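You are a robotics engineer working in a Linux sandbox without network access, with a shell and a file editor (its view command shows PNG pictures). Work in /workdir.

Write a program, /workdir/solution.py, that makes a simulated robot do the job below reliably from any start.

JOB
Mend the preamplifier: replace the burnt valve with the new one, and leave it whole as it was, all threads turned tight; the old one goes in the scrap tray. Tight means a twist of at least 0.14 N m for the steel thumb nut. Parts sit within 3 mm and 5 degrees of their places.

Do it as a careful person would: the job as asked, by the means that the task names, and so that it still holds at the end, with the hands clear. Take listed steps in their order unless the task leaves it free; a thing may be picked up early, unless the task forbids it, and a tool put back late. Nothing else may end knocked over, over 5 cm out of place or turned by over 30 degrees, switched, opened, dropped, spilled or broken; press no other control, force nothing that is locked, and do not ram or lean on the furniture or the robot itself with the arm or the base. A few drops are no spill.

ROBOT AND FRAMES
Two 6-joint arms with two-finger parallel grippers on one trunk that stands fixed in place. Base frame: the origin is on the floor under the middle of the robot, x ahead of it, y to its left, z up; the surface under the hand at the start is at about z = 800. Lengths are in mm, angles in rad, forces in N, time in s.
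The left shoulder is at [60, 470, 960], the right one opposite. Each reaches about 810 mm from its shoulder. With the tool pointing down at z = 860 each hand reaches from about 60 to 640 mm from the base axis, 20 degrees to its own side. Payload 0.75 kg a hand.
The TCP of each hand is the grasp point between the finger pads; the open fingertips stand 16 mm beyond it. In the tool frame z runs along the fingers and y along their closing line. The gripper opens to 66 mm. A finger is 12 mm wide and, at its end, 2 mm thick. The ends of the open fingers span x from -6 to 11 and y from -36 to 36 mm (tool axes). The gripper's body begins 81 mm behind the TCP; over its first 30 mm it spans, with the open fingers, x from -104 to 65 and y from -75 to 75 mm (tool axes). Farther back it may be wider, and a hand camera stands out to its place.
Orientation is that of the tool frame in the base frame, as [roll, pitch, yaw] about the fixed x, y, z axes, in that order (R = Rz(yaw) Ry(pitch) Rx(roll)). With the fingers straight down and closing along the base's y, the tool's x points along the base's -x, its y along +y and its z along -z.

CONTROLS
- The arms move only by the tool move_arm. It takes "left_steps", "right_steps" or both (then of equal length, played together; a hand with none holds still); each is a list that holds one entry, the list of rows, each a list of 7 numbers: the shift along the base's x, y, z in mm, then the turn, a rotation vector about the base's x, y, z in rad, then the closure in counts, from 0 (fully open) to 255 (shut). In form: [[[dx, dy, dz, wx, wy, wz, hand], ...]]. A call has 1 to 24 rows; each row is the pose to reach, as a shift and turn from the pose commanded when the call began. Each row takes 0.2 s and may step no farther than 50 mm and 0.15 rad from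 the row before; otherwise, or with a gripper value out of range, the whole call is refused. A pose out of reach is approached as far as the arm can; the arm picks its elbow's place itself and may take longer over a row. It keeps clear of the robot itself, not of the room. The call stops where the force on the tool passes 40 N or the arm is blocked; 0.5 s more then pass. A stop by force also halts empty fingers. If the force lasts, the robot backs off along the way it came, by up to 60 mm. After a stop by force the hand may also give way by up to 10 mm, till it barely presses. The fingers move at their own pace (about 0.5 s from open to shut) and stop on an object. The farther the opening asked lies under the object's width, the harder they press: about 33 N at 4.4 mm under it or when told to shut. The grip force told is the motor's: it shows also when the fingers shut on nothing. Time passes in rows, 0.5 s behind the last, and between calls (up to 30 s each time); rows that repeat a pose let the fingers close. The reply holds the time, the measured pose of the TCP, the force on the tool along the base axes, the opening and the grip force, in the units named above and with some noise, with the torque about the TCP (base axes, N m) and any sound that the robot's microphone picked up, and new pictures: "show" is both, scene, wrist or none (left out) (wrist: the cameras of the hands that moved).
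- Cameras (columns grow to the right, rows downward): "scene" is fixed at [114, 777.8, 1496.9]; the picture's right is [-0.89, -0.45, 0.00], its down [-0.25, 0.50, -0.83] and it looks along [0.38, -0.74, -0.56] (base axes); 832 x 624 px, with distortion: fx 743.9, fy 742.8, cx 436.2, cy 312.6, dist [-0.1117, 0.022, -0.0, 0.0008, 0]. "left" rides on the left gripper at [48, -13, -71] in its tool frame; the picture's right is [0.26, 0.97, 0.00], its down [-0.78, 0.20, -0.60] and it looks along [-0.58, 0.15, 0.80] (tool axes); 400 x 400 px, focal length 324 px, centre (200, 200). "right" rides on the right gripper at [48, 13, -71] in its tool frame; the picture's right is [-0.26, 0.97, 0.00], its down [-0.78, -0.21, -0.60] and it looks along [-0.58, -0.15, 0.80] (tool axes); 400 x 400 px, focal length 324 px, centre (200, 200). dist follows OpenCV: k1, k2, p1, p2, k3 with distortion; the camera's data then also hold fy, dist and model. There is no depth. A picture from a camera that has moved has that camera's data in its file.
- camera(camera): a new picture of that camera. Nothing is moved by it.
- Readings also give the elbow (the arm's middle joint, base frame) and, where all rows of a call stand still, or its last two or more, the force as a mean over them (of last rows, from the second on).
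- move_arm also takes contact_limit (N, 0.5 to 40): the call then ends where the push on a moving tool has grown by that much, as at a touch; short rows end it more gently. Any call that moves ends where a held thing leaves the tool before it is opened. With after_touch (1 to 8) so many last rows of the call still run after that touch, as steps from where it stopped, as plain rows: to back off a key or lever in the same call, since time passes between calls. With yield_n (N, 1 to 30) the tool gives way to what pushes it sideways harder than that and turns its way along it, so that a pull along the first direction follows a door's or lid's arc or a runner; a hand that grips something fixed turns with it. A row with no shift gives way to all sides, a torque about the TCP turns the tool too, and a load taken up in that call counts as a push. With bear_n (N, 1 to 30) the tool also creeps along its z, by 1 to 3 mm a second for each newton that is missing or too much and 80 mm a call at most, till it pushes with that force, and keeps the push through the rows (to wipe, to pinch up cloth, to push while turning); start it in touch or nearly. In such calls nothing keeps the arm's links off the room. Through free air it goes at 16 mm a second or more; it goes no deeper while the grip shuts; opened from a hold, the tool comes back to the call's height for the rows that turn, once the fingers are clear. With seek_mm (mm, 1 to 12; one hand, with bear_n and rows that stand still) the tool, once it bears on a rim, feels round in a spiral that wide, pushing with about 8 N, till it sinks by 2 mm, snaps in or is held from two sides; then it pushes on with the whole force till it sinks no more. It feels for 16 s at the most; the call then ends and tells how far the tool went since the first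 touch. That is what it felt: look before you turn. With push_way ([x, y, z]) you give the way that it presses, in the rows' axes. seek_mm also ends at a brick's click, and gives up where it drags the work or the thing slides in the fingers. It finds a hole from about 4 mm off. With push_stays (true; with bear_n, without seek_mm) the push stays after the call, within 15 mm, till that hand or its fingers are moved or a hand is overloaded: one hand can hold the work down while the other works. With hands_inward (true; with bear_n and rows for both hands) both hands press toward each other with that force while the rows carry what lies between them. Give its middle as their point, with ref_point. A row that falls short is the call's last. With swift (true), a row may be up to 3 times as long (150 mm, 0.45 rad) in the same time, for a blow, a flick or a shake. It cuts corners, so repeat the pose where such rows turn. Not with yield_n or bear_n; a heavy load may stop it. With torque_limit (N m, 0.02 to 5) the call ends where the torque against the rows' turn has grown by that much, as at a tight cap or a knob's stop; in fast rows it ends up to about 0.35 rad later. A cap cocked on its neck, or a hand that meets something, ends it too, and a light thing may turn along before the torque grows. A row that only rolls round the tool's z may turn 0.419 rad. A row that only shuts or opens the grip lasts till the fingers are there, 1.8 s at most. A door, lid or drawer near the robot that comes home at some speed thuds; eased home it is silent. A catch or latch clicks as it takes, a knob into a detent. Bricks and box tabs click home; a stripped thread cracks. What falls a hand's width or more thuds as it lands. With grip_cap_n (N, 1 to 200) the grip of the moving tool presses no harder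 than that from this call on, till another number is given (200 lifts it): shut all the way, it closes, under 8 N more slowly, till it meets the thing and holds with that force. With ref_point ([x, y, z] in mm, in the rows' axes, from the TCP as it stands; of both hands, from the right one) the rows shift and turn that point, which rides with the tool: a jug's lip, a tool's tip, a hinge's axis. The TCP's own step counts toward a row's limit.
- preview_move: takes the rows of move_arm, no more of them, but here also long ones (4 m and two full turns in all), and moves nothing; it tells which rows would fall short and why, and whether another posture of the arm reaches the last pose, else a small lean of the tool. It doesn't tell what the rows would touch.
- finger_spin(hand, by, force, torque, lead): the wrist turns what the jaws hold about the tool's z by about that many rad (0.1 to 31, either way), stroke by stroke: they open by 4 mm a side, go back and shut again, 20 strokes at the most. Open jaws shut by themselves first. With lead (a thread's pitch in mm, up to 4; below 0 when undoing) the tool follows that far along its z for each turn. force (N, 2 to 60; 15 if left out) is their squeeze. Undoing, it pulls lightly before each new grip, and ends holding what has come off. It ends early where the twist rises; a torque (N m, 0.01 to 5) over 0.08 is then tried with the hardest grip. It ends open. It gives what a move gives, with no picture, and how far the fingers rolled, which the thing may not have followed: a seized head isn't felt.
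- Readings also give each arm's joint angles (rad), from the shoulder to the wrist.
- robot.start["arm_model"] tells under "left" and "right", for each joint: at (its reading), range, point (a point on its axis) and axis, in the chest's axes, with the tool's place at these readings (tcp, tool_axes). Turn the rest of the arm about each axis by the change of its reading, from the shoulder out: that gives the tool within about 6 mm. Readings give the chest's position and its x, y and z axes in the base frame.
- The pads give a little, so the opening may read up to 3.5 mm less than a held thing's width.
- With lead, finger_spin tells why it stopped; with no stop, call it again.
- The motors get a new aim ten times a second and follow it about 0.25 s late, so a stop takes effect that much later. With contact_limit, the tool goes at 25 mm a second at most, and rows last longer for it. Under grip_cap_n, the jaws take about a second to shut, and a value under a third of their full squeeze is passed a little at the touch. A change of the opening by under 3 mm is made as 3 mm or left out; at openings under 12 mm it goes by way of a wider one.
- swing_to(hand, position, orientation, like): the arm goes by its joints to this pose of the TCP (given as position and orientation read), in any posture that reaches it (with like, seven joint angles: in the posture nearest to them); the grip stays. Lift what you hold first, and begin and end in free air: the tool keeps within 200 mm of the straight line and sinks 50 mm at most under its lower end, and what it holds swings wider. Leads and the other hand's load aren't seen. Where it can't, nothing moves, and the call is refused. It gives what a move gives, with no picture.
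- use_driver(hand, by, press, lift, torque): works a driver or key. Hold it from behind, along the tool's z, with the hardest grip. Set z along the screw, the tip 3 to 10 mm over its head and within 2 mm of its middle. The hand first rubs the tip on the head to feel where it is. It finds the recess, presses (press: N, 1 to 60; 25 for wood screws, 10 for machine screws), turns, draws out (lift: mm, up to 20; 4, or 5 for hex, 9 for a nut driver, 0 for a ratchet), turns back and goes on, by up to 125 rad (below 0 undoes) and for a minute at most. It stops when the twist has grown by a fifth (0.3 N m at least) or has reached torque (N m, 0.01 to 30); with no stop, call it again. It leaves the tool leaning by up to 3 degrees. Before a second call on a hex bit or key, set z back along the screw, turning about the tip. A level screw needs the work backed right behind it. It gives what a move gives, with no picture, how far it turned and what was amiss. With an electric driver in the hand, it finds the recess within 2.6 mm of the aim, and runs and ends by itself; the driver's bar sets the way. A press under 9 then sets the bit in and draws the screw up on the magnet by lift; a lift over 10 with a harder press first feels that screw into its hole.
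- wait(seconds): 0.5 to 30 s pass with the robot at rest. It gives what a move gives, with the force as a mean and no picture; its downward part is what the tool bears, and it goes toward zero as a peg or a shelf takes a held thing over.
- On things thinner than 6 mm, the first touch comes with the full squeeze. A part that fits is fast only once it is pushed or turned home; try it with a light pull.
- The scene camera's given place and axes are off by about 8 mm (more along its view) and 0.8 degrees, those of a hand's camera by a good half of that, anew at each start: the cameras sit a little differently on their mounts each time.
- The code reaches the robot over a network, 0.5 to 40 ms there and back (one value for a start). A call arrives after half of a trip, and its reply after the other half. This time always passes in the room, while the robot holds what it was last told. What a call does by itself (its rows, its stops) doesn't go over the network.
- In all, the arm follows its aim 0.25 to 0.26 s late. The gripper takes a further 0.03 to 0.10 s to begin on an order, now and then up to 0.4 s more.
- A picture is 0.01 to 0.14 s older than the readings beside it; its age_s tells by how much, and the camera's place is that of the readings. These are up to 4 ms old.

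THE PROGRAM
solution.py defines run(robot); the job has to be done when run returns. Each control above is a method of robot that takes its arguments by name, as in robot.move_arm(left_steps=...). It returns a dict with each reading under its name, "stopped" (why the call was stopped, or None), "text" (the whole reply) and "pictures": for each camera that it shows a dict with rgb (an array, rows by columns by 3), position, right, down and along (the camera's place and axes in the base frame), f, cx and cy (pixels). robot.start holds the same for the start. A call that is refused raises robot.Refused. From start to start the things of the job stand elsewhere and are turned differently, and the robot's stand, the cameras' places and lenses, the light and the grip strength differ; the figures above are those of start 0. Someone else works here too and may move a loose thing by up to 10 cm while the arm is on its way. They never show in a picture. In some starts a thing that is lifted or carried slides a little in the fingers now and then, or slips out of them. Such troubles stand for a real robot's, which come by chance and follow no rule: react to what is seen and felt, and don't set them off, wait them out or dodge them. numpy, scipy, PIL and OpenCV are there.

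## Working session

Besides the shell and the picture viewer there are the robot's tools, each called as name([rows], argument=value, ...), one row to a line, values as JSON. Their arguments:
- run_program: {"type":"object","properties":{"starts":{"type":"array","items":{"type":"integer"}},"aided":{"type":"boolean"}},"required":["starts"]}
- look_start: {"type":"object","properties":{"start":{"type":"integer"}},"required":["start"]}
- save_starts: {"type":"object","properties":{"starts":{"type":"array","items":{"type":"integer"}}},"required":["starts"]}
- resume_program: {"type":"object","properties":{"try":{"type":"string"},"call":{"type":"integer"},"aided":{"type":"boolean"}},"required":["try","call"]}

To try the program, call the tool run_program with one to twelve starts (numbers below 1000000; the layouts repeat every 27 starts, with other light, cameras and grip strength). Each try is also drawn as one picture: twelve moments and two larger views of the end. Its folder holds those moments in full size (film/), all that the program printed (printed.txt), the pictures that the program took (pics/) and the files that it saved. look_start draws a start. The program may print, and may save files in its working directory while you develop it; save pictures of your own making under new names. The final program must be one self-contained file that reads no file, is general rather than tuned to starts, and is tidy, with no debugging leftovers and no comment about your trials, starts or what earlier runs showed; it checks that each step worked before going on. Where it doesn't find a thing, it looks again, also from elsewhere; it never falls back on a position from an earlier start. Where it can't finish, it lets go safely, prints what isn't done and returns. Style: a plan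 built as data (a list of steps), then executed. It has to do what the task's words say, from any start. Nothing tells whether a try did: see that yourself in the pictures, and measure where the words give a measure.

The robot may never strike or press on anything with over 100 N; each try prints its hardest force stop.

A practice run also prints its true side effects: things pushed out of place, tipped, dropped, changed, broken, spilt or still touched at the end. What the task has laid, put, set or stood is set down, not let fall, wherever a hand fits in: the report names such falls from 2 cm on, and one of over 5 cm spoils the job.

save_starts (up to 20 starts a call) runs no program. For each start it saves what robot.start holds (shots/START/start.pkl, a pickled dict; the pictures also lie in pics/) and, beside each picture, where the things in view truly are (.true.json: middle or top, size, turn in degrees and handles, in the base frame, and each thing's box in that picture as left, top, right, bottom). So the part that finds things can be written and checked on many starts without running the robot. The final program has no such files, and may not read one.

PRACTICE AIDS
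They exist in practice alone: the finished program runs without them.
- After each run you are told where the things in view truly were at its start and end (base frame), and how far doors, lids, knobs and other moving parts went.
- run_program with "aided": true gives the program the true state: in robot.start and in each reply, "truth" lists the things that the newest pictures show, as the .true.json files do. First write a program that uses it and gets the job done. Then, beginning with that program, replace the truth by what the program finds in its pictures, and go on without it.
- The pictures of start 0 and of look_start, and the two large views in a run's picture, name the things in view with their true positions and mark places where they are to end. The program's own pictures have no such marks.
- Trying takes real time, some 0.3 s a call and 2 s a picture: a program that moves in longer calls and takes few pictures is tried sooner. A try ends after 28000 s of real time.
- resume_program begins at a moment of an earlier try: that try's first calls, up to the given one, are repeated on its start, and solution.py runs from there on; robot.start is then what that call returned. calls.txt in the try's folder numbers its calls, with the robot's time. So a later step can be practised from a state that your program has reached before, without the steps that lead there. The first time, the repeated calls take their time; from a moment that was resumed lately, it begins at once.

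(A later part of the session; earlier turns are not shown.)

```bash
cd /workdir; cat src/30_vision.py
```

```text
# ---------------------------------------------------------------- seeing

SURE = 0.55     # share of a shape's edges that a picture must show
RANDOM = np.random.default_rng(0)


def sample(image, pixels):
    grid = (pixels.reshape(len(pixels), -1, 2) - 0.5).astype(np.float32)
    return cv2.remap(image, grid, None, cv2.INTER_LINEAR).reshape(*pixels.shape[:-1], -1)


class View:
    """A picture, its colour gradients and a mask of what the hand hides in it."""

    def __init__(self, picture):
        rgb = np.asarray(picture["rgb"], np.float32)
        self.size = np.array(rgb.shape[1::-1])
        self.focal, self.centre = picture["f"], np.array([picture["cx"], picture["cy"]])
        u, _, vt = np.linalg.svd(np.array([picture[axis] for axis in ("right", "down", "along")]).T)
        self.told = pose(picture["position"], u @ vt)
        self.tone = np.log(cv2.GaussianBlur(rgb, (0, 0), 0.9) + 25)
        self.gradients = [cv2.Sobel(self.tone, cv2.CV_32F, *way, scale=1 / 8) for way in ((1, 0), (0, 1))]
        self.hidden = np.zeros(rgb.shape[:2], np.uint8)

    def project(self, camera, points):
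        local = moved(inv(camera), points)
        return local[..., :2] / np.maximum(local[..., 2:], 1) * self.focal + self.centre

    def on_plane(self, camera, pixels, z):
        """Where the rays through these pixels meet the level plane at height z."""
        rays = np.c_[(pixels - self.centre) / self.focal, np.ones(len(pixels))] @ camera[:3, :3].T
        return camera[:3, 3] + rays * ((z - camera[2, 3]) / np.minimum(rays[:, 2:], -0.05))

    def hide(self, camera, points, margin=5):
        outline = cv2.convexHull(np.clip(self.project(camera, points), -3000, 3000).astype(np.int32))
        cv2.fillConvexPoly(self.hidden, outline, 1)
        cv2.polylines(self.hidden, [outline], True, 1, 2 * margin)

    def shows(self, pixels, border=3):
        inside = ((pixels > border) & (pixels < self.size - border)).all(-1)
        index = np.clip(pixels, 0, self.size - 1).astype(int)
        return inside & (self.hidden[index[..., 1], index[..., 0]] == 0)

    def contrast(self, pixels, normals, changes):
        """How clearly an edge with that normal and change of colour runs through each pixel."""
        gx, gy = (sample(gradient, pixels) for gradient in self.gradients)
        nx, ny = normals[..., :1], normals[..., 1:]
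        across, along = gx * nx + gy * ny, gy * nx - gx * ny
        strength = np.where(changes.any(-1), (across * changes).sum(-1), norm(across, axis=-1))
        return np.maximum(strength - 0.7 * norm(along, axis=-1), 0)


class Outline:
    """The edges of a shape that a camera can see, as they should lie in its picture."""

    def __init__(self, view, shape, camera):
        edges = shape.edges_from(camera[:3, 3])
        depth = moved(inv(camera), edges[:, :3])[:, 2]
        pixels = view.project(camera, edges[:, :3])
        ways = view.project(camera, edges[:, :3] + edges[:, 3:6]) - pixels
        seen = (depth > 10) & view.shows(pixels) & (norm(ways, axis=1) * depth / view.focal > 0.15)
        seen[seen] = ~shape.hides(edges[seen, :3], camera[:3, 3])
        self.view, self.camera, self.count = view, camera, int(seen.sum())
        self.points, self.pixels, self.changes = edges[seen, :3], pixels[seen], edges[seen, 6:]
        self.ways = unit(ways[seen])
        self.normals = self.ways[:, ::-1] * (1, -1)

    def offsets(self, reach):
        """How far across each edge the picture has one, and how clear that one is (0 to 1)."""
        steps = np.arange(-reach - 1, reach + 1.01, 0.5)
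        normals, changes = self.normals[:, None], self.changes[:, None]
        pixels = self.pixels[:, None] + steps[:, None] * normals
        profile = np.mean([self.view.contrast(pixels + aside * self.ways[:, None], normals, changes)
                           for aside in (-1.2, 0, 1.2)], 0) * self.view.shows(pixels, 1)
        middle = profile[:, 1:-1]
        peaks = (middle >= profile[:, :-2]) & (middle > profile[:, 2:]) & (middle > 0.025)
        merit = peaks * np.sqrt(np.minimum(middle, 0.3)) * np.exp(-0.5 * (steps[1:-1] / (0.6 * reach)) ** 2)
        rows, best = np.arange(self.count), merit.argmax(1)
        before, peak, after = (profile[rows, best + k] for k in range(3))
        offsets = steps[best + 1] + 0.25 * (before - after) / np.minimum(before - 2 * peak + after, -1e-9)
        found = merit[rows, best] > 0
        return np.where(found, offsets, 0), found * np.minimum(peak / 0.08, 1)

    def sensitivity(self, frame):
        """How the edges move across themselves when a frame that carries the camera is nudged."""
        carried = inv(frame) @ self.camera
        return slopes(lambda step: (self.view.project(nudged(frame, step) @ carried, self.points)
                                    * self.normals).sum(1), 6)

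    def meets(self, pixels, some=slice(None)):
        """How well the edges meet the picture's in each of several layouts (edges, layouts, 2)."""
        met = self.view.contrast(pixels, self.normals[some, None], self.changes[some, None])
        return np.mean(np.minimum(met, 0.1) * self.view.shows(pixels, 1), 0)

    def best_shifts(self, span):
        """Shifts of the whole outline in the picture, those that meet most edges first."""
        steps = np.arange(-span, span + 1, 2.0)
        shifts = np.stack(np.meshgrid(steps, steps), -1).reshape(-1, 2)
        some = slice(None, None, max(1, self.count // 300))
        score = self.meets(self.pixels[some, None] + shifts, some).reshape(len(steps), -1).astype(np.float32)
        return shifts[summits(cv2.GaussianBlur(score, (0, 0), 0.7), 3)]

    def best_nudge(self, prior, span=40, size=3000):
        """The nudge of the camera that meets most edges, found by sampling ever more closely."""
        if self.count < 20:
            return np.zeros(6)
        some = slice(None, None, max(1, self.count // 300))
        normals, changes = self.normals[some, None], self.changes[some, None]
        slope = self.sensitivity(self.camera)[some]
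        pixels = self.pixels[some, None] + np.arange(-span, span + 1.0)[:, None] * normals
        met = np.minimum(self.view.contrast(pixels, normals, changes), 0.1) * self.view.shows(pixels, 1)
        met *= 1 + changes.any(-1)
        cloud = RANDOM.multivariate_normal(np.zeros(6), inv(prior + slope.T @ slope / len(slope) / 12 ** 2), size)
        for blur in np.geomspace(5, 1, 7):
            soft = gaussian_filter1d(maximum_filter1d(met, int(blur) | 1), 0.7 * blur)
            soft -= soft.mean(1, keepdims=True)
            soft[:, [0, -1]] = 0
            columns = np.clip(np.rint(slope @ cloud.T) + span, 0, 2 * span).astype(int)
            best = cloud[np.argsort(-np.take_along_axis(soft, columns, 1).sum(0))[:size // 15]]
            a, b, c = best[RANDOM.integers(len(best), size=(3, size))]
            cloud = np.vstack([best, a + 0.35 * (b - c)])
        return best[0]


def summits(score, size):
    """Flat indices of the local maxima of a map, the highest first."""
    index = np.flatnonzero(score == cv2.dilate(score, np.ones((size, size))))
    return index[np.argsort(-score.ravel()[index])]


@dataclass
class Fit:
    frame: np.ndarray
    information: np.ndarray = None
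    support: float = 0.0    # share of the expected edges that the picture shows
    count: int = 0
    least: float = 0.0      # the same share, among the edges of the direction that is shown worst

    def merit(self):
        return self.support * self.count ** 0.25


def align(outlines, guess, prior, reaches, start):
    """Move the camera till the outlines that it should see lie on the pictures' edges."""
    fit = Fit(start)
    for reach in reaches:
        seen = [outline for outline in outlines(fit.frame) if outline.count >= 8]
        if not seen:
            return Fit(guess)
        offsets, weights = np.hstack([outline.offsets(reach) for outline in seen])
        slope = np.vstack([outline.sensitivity(fit.frame) for outline in seen])
        step, astray = np.zeros(6), between(fit.frame, guess)
        for _ in range(5):
            trust = 0.25 * weights / (1 + ((offsets - slope @ step) / (0.25 * reach)) ** 2) ** 2
            information = slope.T @ (trust[:, None] * slope)
            step = solve(information + prior, slope.T @ (trust * offsets) - prior @ astray)
        met, normals = weights * (np.abs(offsets - slope @ step) < 1), np.vstack([outline.normals for outline in seen])
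        least = eigvalsh(normals.T * met @ normals, normals.T @ normals + np.eye(2))[0]
        fit = Fit(nudged(fit.frame, step), information, met.mean(), len(met), least)
    return fit


def fit_camera(view, shape, guess, prior, span):
    """The camera's pose in the shape's frame, sought up to `span` pixels from the guess."""
    def outlines(camera):
        return [Outline(view, shape, camera)]

    fits, outline = [Fit(guess)], Outline(view, shape, guess)
    for right, down in outline.best_shifts(span)[:1 + span // 20] if outline.count >= 20 else ():
        start = nudged(guess, np.r_[0, 0, 0, guess[:3, :3] @ (down, -right, 0) * 0.85 / view.focal])
        fits.append(align(outlines, guess, prior, (8, 6, 5, 4, 3, 2, 2) if span > 20 else (5, 4, 3, 2, 2), start))
        for _ in range(2 if span > 30 else 0):
            start = nudged(start, Outline(view, shape, start).best_nudge(prior))
            fits.append(align(outlines, guess, prior, (6, 4, 3, 2, 2), start))
            start = max(fits, key=Fit.merit).frame
    return max(fits, key=Fit.merit)


def camera_prior(eye, doubt):
    """What is known of the camera in a thing's frame, given the covariance of the thing's pose."""
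    lever = np.eye(6)
    lever[:3, 3:] = -np.cross(np.eye(3), eye[:3, 3])
    return inv(lever @ doubt @ lever.T)


def fit_part(view, part, camera, guess, span, rise=1.5, tilt=0.3 * DEG):
    """A part's pose near the guess, whose height and tilt may be off by about that much."""
    eye, rotation = inv(guess) @ camera, guess[:3, :3]
    turn = (0.1 if part.kind.round else 5) * DEG
    doubt = block_diag(rotation.T @ spread(8, 8, rise) @ rotation, spread(tilt, tilt, turn))
    fit = fit_camera(view, part.shape, eye, camera_prior(eye, doubt), span)
    return replace(fit, frame=camera @ inv(fit.frame))


def fit_jointly(shots, part, guess, rise=4.0, tilt=8 * DEG):
    """A part's pose near the guess that suits several views at once, and how well they show it there."""
    anchor, rotation = pose(part.middle(guess)), block_diag(guess[:3, :3], guess[:3, :3])
    prior = rotation.T @ inv(spread(4, 4, rise, tilt, tilt, 8 * DEG)) @ rotation
    prior[5, 5] += 1e5 * part.kind.round

    def outlines(frame):
        return [Outline(view, part.shape, frame @ inv(anchor) @ camera) for view, camera in shots]

    view, camera = shots[-1]
    starts = guess, fit_part(view, part, camera, guess, 16, 0.7 * rise, tilt / 2).frame
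    fits = [align(outlines, inv(guess) @ anchor, prior, (10, 8, 6, 4, 3, 3), inv(start) @ anchor) for start in starts]
    place = anchor @ inv(max(fits, key=Fit.merit).frame)
    fits = [fit_part(view, part, camera, place, 0) for view, camera in shots]
    return Fit(place, least=np.mean([fit.least for fit in fits]))


def rise_seen(view, part, camera):
    """How far straight over its seat the view shows a part."""
    outline, rises = Outline(view, part.shape, inv(part.seat) @ camera), np.arange(-1, 7, 0.5)
    pixels = view.project(camera, moved(part.seat, outline.points)[:, None] + rises[:, None] * (0, 0, 1))
    return rises[outline.meets(pixels).argmax()] if outline.count >= 20 else 0


def edge_maps(view):
    """For each of twelve directions of an edge's normal, where the picture has such an edge."""
    pixels = np.stack(np.meshgrid(*map(np.arange, view.size)), -1) + 0.5
    maps = [np.minimum(view.contrast(pixels, np.array([np.cos(angle), np.sin(angle)]), ANY), 0.1)
            * view.shows(pixels) for angle in np.arange(12) * np.pi / 12]
    return np.array([cv2.dilate(layer, np.ones((3, 3))) for layer in maps])


def blurred(maps, sigma):
    return np.array([cv2.GaussianBlur(layer, (0, 0), sigma) for layer in maps])


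def looked_up(maps, pixels, normals):
    columns, rows = np.moveaxis(np.clip(pixels, 0, np.array(maps.shape[:0:-1]) - 1).astype(int), -1, 0)
    return maps[np.rint(np.arctan2(normals[..., 1], normals[..., 0]) * 12 / np.pi).astype(int) % 12, rows, columns]


def tumbled_places(shots, part, around):
    """The places, tilted any way, where the guard's top face would explain most edges in all the views."""
    top = part.shape.edges[part.shape.edges[:, 2] > part.kind.height - 1][::4] - np.eye(9)[2] * part.kind.height
    extent = np.array([100, 130, 75, 0.6, 0.9, 0.9])    # of x, y, z, yaw, pitch and roll
    middle = np.array([*around, 890, heading(part.seat[:, 0]), 0, 0])
    broods = middle + extent * RANDOM.triangular(-1, (0, 0, 0.7, 0, 0, 0), 1, (40000, 1, 6))
    broods[::4, 0, [2, 4, 5]] = BOARD + part.kind.height, 0, 0
    maps = [edge_maps(view) for view, _ in shots]
    for keep, blur in zip(np.geomspace(600, 10, 14).astype(int), np.geomspace(4, 0.7, 14)):
        cloud, score = np.vstack(broods), 0
        rotations = Rotation.from_euler("ZYX", cloud[:, 3:]).as_matrix()
        points, ways = (top[:, k:k + 3] @ rotations.transpose(0, 2, 1) for k in (0, 3))
        for (view, camera), layers in zip(shots, maps):
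            pixels, ahead = (view.project(camera, cloud[:, None, :3] + at) for at in (points, points + ways))
            facing = np.clip((unit(camera[:3, 3] - cloud[:, :3]) * rotations[..., 2]).sum(1), 0, 0.6)
            layers = blurred(layers - layers.mean(0), blur)
            score += facing * looked_up(layers, pixels, (ahead - pixels)[..., ::-1] * (1, -1)).mean(1)
        score = score.reshape(len(broods), -1)
        parents = broods[np.arange(len(broods)), score.argmax(1)][np.argsort(-score.max(1))[:keep]]
        steps = RANDOM.normal(size=(keep, 8000 // keep, 6)) * RANDOM.random((keep, 8000 // keep, 1))
        steps[:, 0] = 0
        broods = parents[:, None] + steps * (2.5 * blur, 8 + 4 * blur, 2.5 * blur, *np.array([0.02, 0.04, 0.06]) * blur)
    return [pose(at[:3], Rotation.from_euler("ZYX", at[3:]).as_matrix()) @ upright(z=-part.kind.height) for at in parents]


def likely_places(view, part, camera, attitudes, ground):
    """The places where a part, in one of the attitudes on a point of the ground, would explain most edges."""
    maps = edge_maps(view)
    maps = blurred(maps, 0.6) - 0.7 * blurred(maps, 7)     # edges in clutter count for less
    tiles, found = np.unique(ground // 50, axis=0, return_inverse=True)[1].ravel(), []
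    for points in (ground[tiles == tile] for tile in range(tiles.max(initial=-1) + 1)):
        middle = points.mean(0)
        for attitude in attitudes:
            outline = Outline(view, part.shape, inv(pose(middle) @ attitude) @ camera)
            if outline.count >= 25:
                some = slice(None, None, 1 + outline.count // 70)
                edges = view.project(camera, moved(attitude, outline.points[some])[:, None] + points)
                met = looked_up(maps, edges, outline.normals[some, None]).mean(0) * outline.count ** 0.1
                found.append((met.max(), pose(points[met.argmax()]) @ attitude))
    places = []
    for _, place in sorted(found, key=lambda scored: -scored[0])[:300]:
        if sum(norm(part.middle(place) - part.middle(other)) < 15 for other in places) < 4:
            places.append(place)
    return places[:24]


def fit_slide(view, shape, camera, guess):
    """A gripped thing's pose, which may have slid and swung between the pads since the guess."""
    eye = inv(guess) @ camera
    outline = Outline(view, shape, eye)
    if outline.count < 15:
        return Fit(guess)
    grid = np.array(list(product(np.arange(-4, 4.1, 0.4), np.arange(-9, 7.1, 0.5), np.arange(-10, 10.1, 1.25) * DEG)))
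    shifts, swings = np.insert(grid[:, :2], 1, 0, axis=1), turned(grid[:, 2:] * (0, 1, 0))
    some = slice(None, None, max(1, outline.count // 100))
    met = outline.meets(view.project(eye, np.einsum("kij,nj->nki", swings, outline.points[some]) + shifts), some)
    oddness = norm(grid / (3, 4, 4 * DEG), axis=1)
    prior = camera_prior(eye, spread(2, 0.25, 3, 0.4 * DEG, 3 * DEG, 0.3 * DEG))
    fits = []
    for index in [oddness.argmin(), *np.argsort(0.06 * met.max() * oddness - met)[:6]]:
        start = inv(pose(shifts[index], swings[index])) @ eye
        fit = align(lambda at: [Outline(view, shape, at)], eye, prior, (3, 2, 2, 1.5), start)
        fits.append((fit.support - 0.05 * oddness[index], fit))
    fit = max(fits, key=lambda scored: scored[0])[1]
    return replace(fit, frame=camera @ inv(fit.frame))


def blue_patches(view, camera):
    """Places that would put the amplifier's blue top plate where the picture is blue."""
    xs, ys = np.arange(100, 800, 10.0), np.arange(-500, 600, 10.0)
    plane = np.stack(np.broadcast_arrays(xs[:, None], ys, 859.0), -1)
    pixels = view.project(camera, plane)
    tone = sample(view.tone, pixels)
    blueness = tone[..., 2] - tone[..., 0]
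    seen = view.shows(pixels)
    blue = seen * np.clip((blueness - np.median(blueness[seen]) - 0.22) / 0.15, 0, 1)
    footprint, front_strip = np.full((25, 29), -0.7), np.zeros((25, 29))
    footprint[8:, 3:-3], front_strip[8:12, 3:-3] = 0.2, 1
    score = sum(cv2.filter2D(layer, -1, pattern, borderType=cv2.BORDER_CONSTANT)
                for layer, pattern in ((blue, footprint), (1.5 * blue - 0.5 * seen, front_strip)))
    return [upright(*plane.reshape(-1, 3)[index, :2]) for index in summits(score, 7)[:3]]


def is_red(tone):
    return tone[..., 0] - tone[..., 1:].max(-1) > 0.42


def share_covered(view, camera, tray):
    """How much of the tray's red floor is covered by something."""
    floor = np.array(list(product(range(-44, 45, 2), range(-32, 33, 2), [10])))
    pixels = view.project(camera, moved(tray.place, floor))
    return np.mean(~is_red(sample(view.tone, pixels[view.shows(pixels)])))


def red_tray(view, camera):
    """The place of the largest red patch, and whether it has the tray's outline; or None."""
    red = is_red(view.tone) & (view.hidden == 0)
    red = cv2.morphologyEx(red.astype(np.uint8), cv2.MORPH_OPEN, np.ones((3, 3)))
    patches = []
    for contour in cv2.findContours(red, cv2.RETR_EXTERNAL, cv2.CHAIN_APPROX_NONE)[0]:
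        rim = view.on_plane(camera, contour[:, 0] + 0.5, BOARD + 22)[:, :2].astype(np.float32)
        (x, y), sides, angle = cv2.minAreaRect(rim)
        if 1500 < cv2.contourArea(rim) < 16000 and np.hypot(x, y) < 550:
            whole = np.abs(np.sort(sides) - (89, 114)).max() < 13
            yaw = (angle + 90 * (sides[0] < sides[1])) * DEG
            patches.append((whole, cv2.contourArea(rim), upright(x, y, BOARD, yaw)))
    if not patches:
        return None, False
    whole, _, place = max(patches, key=lambda patch: patch[:2])
    return place, whole
```

```bash
cd /workdir; cat src/40_arm.py
```

```text
# ---------------------------------------------------------------- the hand and the arm

UPPER_ARM, FOREARM, WRIST = np.array([59.55, 0, 300]), 300.0, 199.7
REACH = 594.0   # shoulder to wrist; farther out the force readings are useless
JOINT_RANGE = np.array([[-165, -98, 5, -100, 8, -168], [165, 68, 170, 100, 120, 168]]) * DEG
COMPLIANCE = np.array([5, 5.3, 5.3, 20, 12, 100]) / 1000    # rad per N m
DOWNWARD = pose(rotation=np.diag([-1.0, 1, -1]))
# The middle of the pads, with its z on the line from the wrist through it.
PINCH = pose((2.8, 0, 9), turned((0, 2.8 / (WRIST + 9), 0)))


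def finger(opening, side, lengths):
    """Corners of a finger, in the tool frame, at these lengths from its tip."""
    return np.array([(x, side * (opening / 2 + y), 16 - length) for length in lengths
                     for x in (8.2 + 0.2 * length, -1.4 - 0.36 * length)
                     for y in (0.05 + 0.1 * length, 2.05 + 0.45 * length)])


def hand_points(opening):
    """Points on the fingers, the gripper's body, the camera and the wrist, in the tool frame."""
    fingers = np.vstack([finger(opening, side, range(0, 61, 5)) for side in (-1, 1)])
    body = [(x, y, -81) for x in np.linspace(-104, 65, 8) for y in np.linspace(-75, 75, 7)]
    camera = [(x, y, -58) for x in (35, 50, 65) for y in np.linspace(-36, 36, 7)]
    wrist = [(55 * np.cos(angle), 55 * np.sin(angle), z) for z in (-150, -240) for angle in YAWS[::3]]
    return np.vstack([fingers, (fingers[2::4] + fingers[1::4]) / 2, body, camera, wrist])


def finger_outline(view, mount, opening):
    shape = Shape()
    for side in (-1, 1):
        corners = finger(opening, side, (0, 42))
        hull = cv2.convexHull(view.project(mount, corners).astype(np.float32), returnPoints=False).ravel()
        for a, b in zip(hull, np.roll(hull, -1)):
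            if min(a, b) < 4:
                shape.line(corners[a], corners[b], int(norm(corners[a] - corners[b])) + 4, LIGHTER)
    return Outline(view, shape, mount)


class Arm:
    """One arm: where its hand truly is, and how to get it somewhere despite its soft joints."""

    def __init__(self, robot, side):
        self.robot, self.side, self.sign = robot, side, 1 if side == "left" else -1
        self.shoulder = np.array(robot.start["chest position"]) + (60, 470 * self.sign, 0)
        self.base = np.eye(4)           # the robot's frame in the amplifier's
        self.offsets = np.zeros(6)      # true joint angles less their readings
        self.read(robot.start)
        self.mount = self.told_mount = inv(self.told) @ View(robot.start["pictures"][side]).told
        # Covariance of the joint offsets, the camera's mount and the base.
        self.doubt = spread(np.array([1.5, 1.2, 1.5, 3, 3, 2.5]) * DEG, [0.12] * 3, [0.35 * DEG] * 3,
                            15, 15, 4, np.array([0.4, 0.4, 2]) * DEG)
        self.last_look = self.joints
        self.friction = np.full((2, 6), 0.85)   # of each joint, forwards and backwards
        self.extra_sag, self.aim_doubt = np.zeros(6), spread([0] * 6, [0.003] * 6)
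        self.forget_aim()
        self.opening = 66.0
        self.held, self.hold = None, None

    # Kinematics, in the robot's frame.

    def forward(self, joints):
        """The tool's pose and its Jacobian."""
        axes = np.array([(0, 0, -self.sign), (0, 1, 0), (0, 1, 0)] * 2, float)
        axes[5] = axes[0]
        links = {2: UPPER_ARM, 3: (0, 0, FOREARM)}
        point, rotation, points, ways = self.shoulder, np.eye(3), [], []
        for index, (axis, angle) in enumerate(zip(axes, joints)):
            point = point + rotation @ links.get(index, (0, 0, 0))
            points.append(point)
            ways.append(rotation @ axis)
            rotation = rotation @ turned(axis * angle)
        point = point + rotation[:, 2] * WRIST
        return pose(point, rotation), np.hstack([np.cross(ways, point - np.array(points)), ways]).T

    def inverse(self, tool):
        wrist = moved(tool, (0, 0, -WRIST)) - self.shoulder
        upper, span = norm(UPPER_ARM), norm(wrist)
        slant = np.arctan2(norm(wrist[:2]), wrist[2])
        lift = slant - np.arccos(min(1, (upper ** 2 + span ** 2 - FOREARM ** 2) / (2 * upper * span)))
        lift -= np.arctan2(UPPER_ARM[0], UPPER_ARM[2])
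        fore = slant + np.arccos(min(1, (FOREARM ** 2 + span ** 2 - upper ** 2) / (2 * FOREARM * span)))
        rest = (turned((0, 0, heading(wrist))) @ turned((0, fore, 0))).T @ tool[:3, :3]
        return np.array([-self.sign * heading(wrist), lift, fore - lift, -self.sign * heading(rest[:, 2]),
                         np.arccos(np.clip(rest[2, 2], -1, 1)), -self.sign * np.arctan2(rest[2, 1], -rest[2, 0])])

    # The same in the amplifier's frame, with the errors that the camera has shown.

    def tool(self, joints=None):
        return self.base @ self.forward((self.joints if joints is None else joints) + self.offsets)[0]

    def camera(self):
        return self.tool() @ self.mount

    def joints_for(self, tool):
        return self.inverse(inv(self.base) @ tool) - self.offsets

    def bearing(self, point):
        return heading(point - moved(self.base, self.shoulder))

    def reaches(self, tool):
        wrist = moved(inv(self.base) @ tool, (0, 0, -WRIST))
        joints = self.joints_for(tool)
        return (norm(wrist - self.shoulder) < self.span() - 3
                and (JOINT_RANGE[0] < joints).all() and (joints < JOINT_RANGE[1]).all())

    def span(self):
        """The true distance from shoulder to wrist at which the readings tell REACH."""
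        return REACH - 60 * self.offsets[2]

    def within_reach(self, tool, pivot=None):
        """The pose, leant about the pivot towards the shoulder as far as the arm needs."""
        pivot = (tool @ PINCH)[:3, 3] if pivot is None else pivot
        wrist, shoulder = moved(tool, (0, 0, -WRIST)) - pivot, moved(self.base, self.shoulder) - pivot
        a, b = norm(wrist), norm(shoulder)
        allowed = np.arccos(np.clip((a * a + b * b - self.span() ** 2) / (2 * a * b), -1, 1))
        lean = max(0, np.arccos(wrist @ shoulder / (a * b)) - allowed)
        return about(pivot, unit(np.cross(wrist, shoulder)) * lean) @ tool

    # Readings.

    def read(self, reply):
        self.reply = reply
        self.width, self.force, self.torque, position, angles, joints = (
            np.array(reply[f"{self.side}_{name}"]) for name in
            ("grip_width", "contact_force", "ft_torque", "position", "orientation", "joint angles"))
        self.told = pose(position, Rotation.from_euler("xyz", angles).as_matrix())
        joints = np.delete(joints, 2)
        tool, slope = self.forward(joints)
        weighted = slope.T * np.repeat([1 / 0.08 ** 2, 1 / 5e-4 ** 2], 3)
        self.joints = joints + solve(weighted @ slope + np.eye(6) / 5e-4 ** 2, weighted @ between(self.told, tool))

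    def heard(self, *sounds):
        lines = [line for line in self.reply["text"].splitlines() if line.startswith("heard")]
        return any(sound in line for line in lines for sound in sounds)

    @staticmethod
    def sag_and_play(joints):
        """How far the joints hang beyond their aim, and by how much friction can hold them off that."""
        radius = (UPPER_ARM[0] * np.cos(joints[1]) + UPPER_ARM[2] * np.sin(joints[1])
                  + FOREARM * np.sin(joints[1] + joints[2]))
        lean = np.sin(joints[[1, 2, 4]].sum())
        return np.array([(0, 0.038 * radius, 8 + 4 * lean, 0, 9 * lean, 0),
                         (2, 0.026 * radius, 7, 2.5, 3.5, 2)]) / 1000

    def load(self):
        """The joint torques that the force and torque readings stand for."""
        tool, slope = self.forward(self.joints)
        at_wrist = slope[:3, :3] - np.cross(slope[3:, :3].T, tool[:3, 2] * WRIST).T
        return np.r_[self.force @ at_wrist / 1000, self.torque @ slope[3:, 3:]]

    def felt_aim(self):
        return self.joints - self.sag_and_play(self.joints)[0] - COMPLIANCE * self.load()

    def forget_aim(self):
        """Start anew from what is felt, as a stop changes the commanded pose."""
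        self.aim = self.felt_aim()
        self.aim_doubt = spread([3] * 3, [0.01] * 3, np.sqrt(np.diag(self.aim_doubt))[6:])

    def learn_aim(self, travelled):
        """Correct the commanded pose and the joints' sag by the motors' torque (a Kalman update)."""
        tool, slope = self.forward(self.aim - self.extra_sag)
        by_pose = solve(slope, block_diag(np.eye(3), tool[:3, :3]))
        effect = np.hstack([by_pose, np.eye(6)])
        doubt = self.aim_doubt + spread([0.02] * 3, [5e-5] * 3, [0.0015 * np.sqrt(travelled + 0.005)] * 6)
        noise = (by_pose @ spread([0.4] * 3, [0.002] * 3) @ by_pose.T
                 + spread(0.002 + 0.25 * np.abs(COMPLIANCE * self.load())))
        gain = doubt @ effect.T @ inv(effect @ doubt @ effect.T + noise)
        change = gain @ (self.felt_aim() - self.aim)
        self.aim, self.extra_sag = self.aim + effect @ change, self.extra_sag + change[6:]
        self.aim_doubt = doubt - gain @ effect @ doubt

    def twist(self):
        """The torque with which the held thing resists a clockwise turn."""
        return float(-self.torque @ self.told[:3, 2])

    # Moving.

    def send(self, aims, opening=None, **options):
        """Give the motors these aims in turn; returns why the move was stopped, if it was."""
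        self.opening = self.opening if opening is None else opening
        closure = float(np.clip(255 * (1 - self.opening / 66), 0, 255))
        path, last, origin = [], self.aim, self.aim
        for aim in aims:
            step = between(self.forward(aim)[0], self.forward(last)[0])
            count = int(max(norm(step[:3]) / 45, norm(step[3:]) / (0.4 if options.get("swift") else 0.14))) + 1
            path += list(np.linspace(last, aim, count + 1)[1:])
            last = aim
        for first in range(0, len(path), 24):
            start, *poses = (self.forward(aim - self.extra_sag)[0] for aim in [self.aim, *path[first:first + 24]])
            rows = [[*map(float, between(tool, start)), closure] for tool in poses]
            try:
                self.read(self.robot.move_arm(**{f"{self.side}_steps": [rows]}, **options))
            except self.robot.Refused as refusal:
                raise Mishap(str(refusal)) from refusal
            self.aim = path[first + len(rows) - 1]
            stopped = self.reply["stopped"] or "out of reach" in self.reply["text"] and "out of reach"
            if stopped:
                self.forget_aim()
                return stopped
        self.learn_aim(np.abs(self.aim - origin)[:5].sum())
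        return None

    def move(self, aims, opening=None):
        stopped = self.send(aims, opening)
        if stopped:
            raise Mishap(stopped)

    def edge(self, joints, ways):
        """The aim at which joints that stand there are about to turn these ways."""
        sag, play = self.sag_and_play(joints)
        return joints - sag + ways * play * np.where(ways > 0, *self.friction)

    def follow(self, path, opening=None):
        """Go through these joint angles, aiming ahead by what sag and friction take away."""
        ways = np.clip((self.aim - self.slack_aim()) / self.sag_and_play(self.joints)[1], -1, 1)
        at, aims = self.joints, []
        for joints in path:
            going = np.abs(joints - at) > 4e-4
            ways, at = np.where(going, np.sign(joints - at), ways), np.where(going, joints, at)
            aims.append(self.edge(at, ways))
        self.move(aims + aims[-1:], opening)
        if np.abs(self.joints - path[-1]).max() > 0.1:
            raise Mishap(f"the {self.side} arm is held up on its way")

    def line(self, start, end):
        """Joint angles along a straight line between two poses, with a soft start and stop."""
        first, last = (self.joints_for(self.within_reach(tool)) for tool in (start, end))
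        points = [(tool @ PINCH)[:3, 3] for tool in (start, end)]
        turn = max(np.abs(last - first)[[0, 5]].max(), norm(between(self.tool(last), self.tool(first))[3:]))
        count = int(1.5 * max(norm(points[1] - points[0]) / 30, turn / 0.13)) + 2
        level = norm(between(end, start)[3:]) < 0.3
        path = []
        for part in np.arange(1, count + 1) / count:
            part = part * part * (3 - 2 * part)
            tool = nudged(start, between(end, start) * part) if level else self.tool(first + (last - first) * part)
            shift = points[0] + (points[1] - points[0]) * part - (tool @ PINCH)[:3, 3]
            path.append(np.clip(self.joints_for(self.within_reach(pose(shift) @ tool)), *JOINT_RANGE))
        return path

    def go(self, tool, opening=None):
        self.follow(self.line(self.tool(), tool), opening)

    def trim(self, tool, point=PINCH, tolerance=0.7, above=0, yaw_tolerance=2 * DEG, tries=8):
        """Bring a point on the hand to its goal, or to that far above it on the shoulder's arc.

        Every move scatters a little, so only the joints that have to move are asked to,
        the others are left slack, and the first result that is good enough is kept.
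        """
        limits = np.array([tolerance, tolerance, max(1.3, 1.6 * tolerance), 0.8 * DEG, 0.8 * DEG, yaw_tolerance])
        for attempt in range(tries + 1):
            slope = self.slope(point)
            shear = np.eye(6)
            shear[:2, 2] = -slope[:2, 1] / slope[2, 1]
            error = shear @ between(tool @ point, self.tool() @ point) + (0, 0, above, 0, 0, 0)
            error, slope = error / limits, shear @ slope / limits[:, None]
            good = max(norm(error[:2]), np.abs(error).max()) < 1
            if good or attempt == tries:
                return good
            chosen = np.array(list(product((0.0, 1.0), repeat=6)))
            slopes_of = slope * chosen[:, None]
            steps = solve(slopes_of.transpose(0, 2, 1) @ slopes_of + np.eye(6) * 2000, (error @ slopes_of)[..., None])[..., 0]
            self.creep(steps[np.argmin(norm(error - steps @ slope.T, axis=1) ** 2 + 0.3 * chosen.sum(1))])

    def slope(self, point):
        return slopes(lambda step: between(self.tool(self.joints + step) @ point, self.tool() @ point), 6)

    def creep(self, step):
        """Turn some joints a little, and learn their friction from how far they get."""
        before, ways = self.joints, np.sign(step)
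        self.move([self.edge(before, ways) + step * part for part in (0, 0.6, 1)])
        gone, asked = ways * (self.joints - before), np.abs(step)
        excess = np.where(gone < 0.25 * asked, -0.6, np.clip((gone - asked) / self.sag_and_play(before)[1], -0.6, 0.6))
        self.friction = np.clip(self.friction * (1 - 0.3 * excess * [ways > 0, ways < 0]), 0.4, 2)

    def land(self, depth):
        """Sink by the shoulder joint alone, which leaves the hand on its line."""
        shoulder = np.eye(6)[1]
        edge, drop = self.edge(self.joints, shoulder), shoulder * depth / -self.slope(PINCH)[2, 1]
        self.move([edge + drop * part for part in (0, 0.4, 0.7, 1, 1)])

    def slack_aim(self):
        """The aim with which the arm stays where it is and presses on nothing."""
        return self.joints - self.sag_and_play(self.joints)[0]

    def relax(self):
        self.move([self.slack_aim()] * 2)

    def pulling(self, force):
        """The change of aim that pulls straight up with that force; below 0 it pushes down."""
        return COMPLIANCE * self.forward(self.joints + self.offsets)[1][2] * force / 1000

    def pull(self, slack, force):
        goal = slack + self.pulling(force)
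        self.move([(self.aim + goal) / 2, goal])

    def grips(self, thing):
        return abs(self.width - thing.kind.width) < 2.5

    def lifting(self):
        """The upward force that the shoulder joint's torque stands for, its friction included."""
        return -1000 * self.load()[1] / self.forward(self.joints)[1][2, 1]

    def grip(self, opening):
        self.move([self.aim], opening)

    def roll(self, angle, opening, aim=None, pace=0.36, **options):
        """Turn about the pinch with the wrist alone, anticlockwise from above; may be stopped."""
        start, aim = self.forward(self.joints)[0] @ PINCH, self.aim if aim is None else aim
        aims = [aim] if opening != self.opening else []
        for part in np.linspace(0, 1, int(abs(angle) / pace) + 2)[1:]:
            change = self.inverse(start @ upright(yaw=-angle * part) @ inv(PINCH)) - self.joints
            change[5] = (change[5] - self.sign * angle * part + np.pi) % (2 * np.pi) - np.pi + self.sign * angle * part
            aims.append(aim + change * (0, 0, 0, 1.3, 1.3, 1))
        return self.send(aims, opening, swift=True, **options)

    # Looking.

    def snapshot(self):
        view = View(self.robot.camera(camera=self.side)["pictures"][self.side])
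        self.joints = self.inverse(view.told @ inv(self.told_mount))
        return view

    def picture(self):
        """A view with the fingers and what they hold masked out."""
        view = self.snapshot()
        if self.held:
            self.check_hold(view)
            for corners in self.held.shape.corners():
                view.hide(self.mount, moved(self.hold, corners), 3)
            if self.held.kind.round:
                view.hide(self.mount, self.held.points(self.hold), 8)
        for side in (-1, 1):
            links = [(x, side * (self.width / 2 + y), z) for x, z in ((34, -34), (-24, -50)) for y in (5, 32)]
            view.hide(self.mount, np.vstack([finger(self.width, side, (0, 52)), links]))
        return view

    def check_hold(self, view):
        """See that the held thing is still there, and whether it has slid between the fingers."""
        if not self.grips(self.held):
            raise Mishap(f"the {self.held.name} is no longer in the hand")
        pinch = upright(z=self.held.kind.pinch)
        fit = fit_slide(view, Shape().include(self.held.shape, inv(pinch)), self.mount, self.hold @ pinch)
        if fit.support > 0.42:
            self.hold = fit.frame @ inv(pinch)

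    def fit_mount(self):
        """Find how the camera sits on the hand from the fingers' outlines."""
        shots, fits = [], []
        for opening in (24, 44, 66):
            self.grip(opening)
            shots.append((self.snapshot(), float(self.width)))

        def outlines(mount):
            return [finger_outline(view, mount, width) for view, width in shots]

        for depth in (-9, -4.5, 0, 4.5, 9):
            start = self.told_mount @ pose((0, 0, depth))
            outline = outlines(start)[0]
            start = start @ pose((*outline.best_shifts(44)[0] * -85 / outline.view.focal, 0))
            fits.append(align(outlines, self.told_mount, inv(spread([4] * 3, [0.006] * 3)), (12, 8, 5, 3, 2, 2), start))
        fit = max(fits, key=Fit.merit)
        if fit.support < 0.5:
            raise Mishap(f"the {self.side} camera does not show the fingers clearly")
        self.mount = fit.frame

    def corrected(self, change):
        centre = np.array([0, 0, 900.0])
        return (self.offsets + change[:6], pose(change[6:9]) @ about(PINCH[:3, 3], change[9:12]) @ self.mount,
                pose(change[12:15]) @ about(centre, change[15:]) @ self.base)

    def loosen(self, shift, turn):
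        """Allow for the amplifier having slid or turned by about that much."""
        self.doubt = self.doubt + spread([0] * 12, shift, shift, 0, 0, 0, turn)

    def sight(self, view, shape, needed, wide=False):
        """Correct the arm's errors by a view of the amplifier (a Kalman update), if enough of it fits."""
        camera = self.camera()

        def camera_error(change):
            offsets, mount, base = self.corrected(change)
            return between(base @ self.forward(self.joints + offsets)[0] @ mount, camera)

        slope = slopes(camera_error, 18)
        travelled = min(np.abs(self.joints - self.last_look).sum(), 2) + 0.03
        doubt = self.doubt + travelled * spread([0.02 * DEG] * 6, [0] * 6, 0.4, 0.4, 0.1, np.array([0.01, 0.01, 0.05]) * DEG)
        expected = slope @ doubt @ slope.T + spread([0.15] * 3, [0.05 * DEG] * 3)
        prior = inv(4 * expected)
        fit = fit_camera(view, shape, camera, prior, 50 if wide else 10)
        fits = fit.support > (needed if wide else needed - 0.1)
        if fits:
            gain = doubt @ slope.T @ inv(np.eye(6) + fit.information @ expected)
            change = gain @ (fit.information + prior) @ between(fit.frame, camera)
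            self.offsets, self.mount, self.base = self.corrected(change)
            self.doubt, self.last_look = doubt - gain @ fit.information @ slope @ doubt, self.joints
        return fits
```

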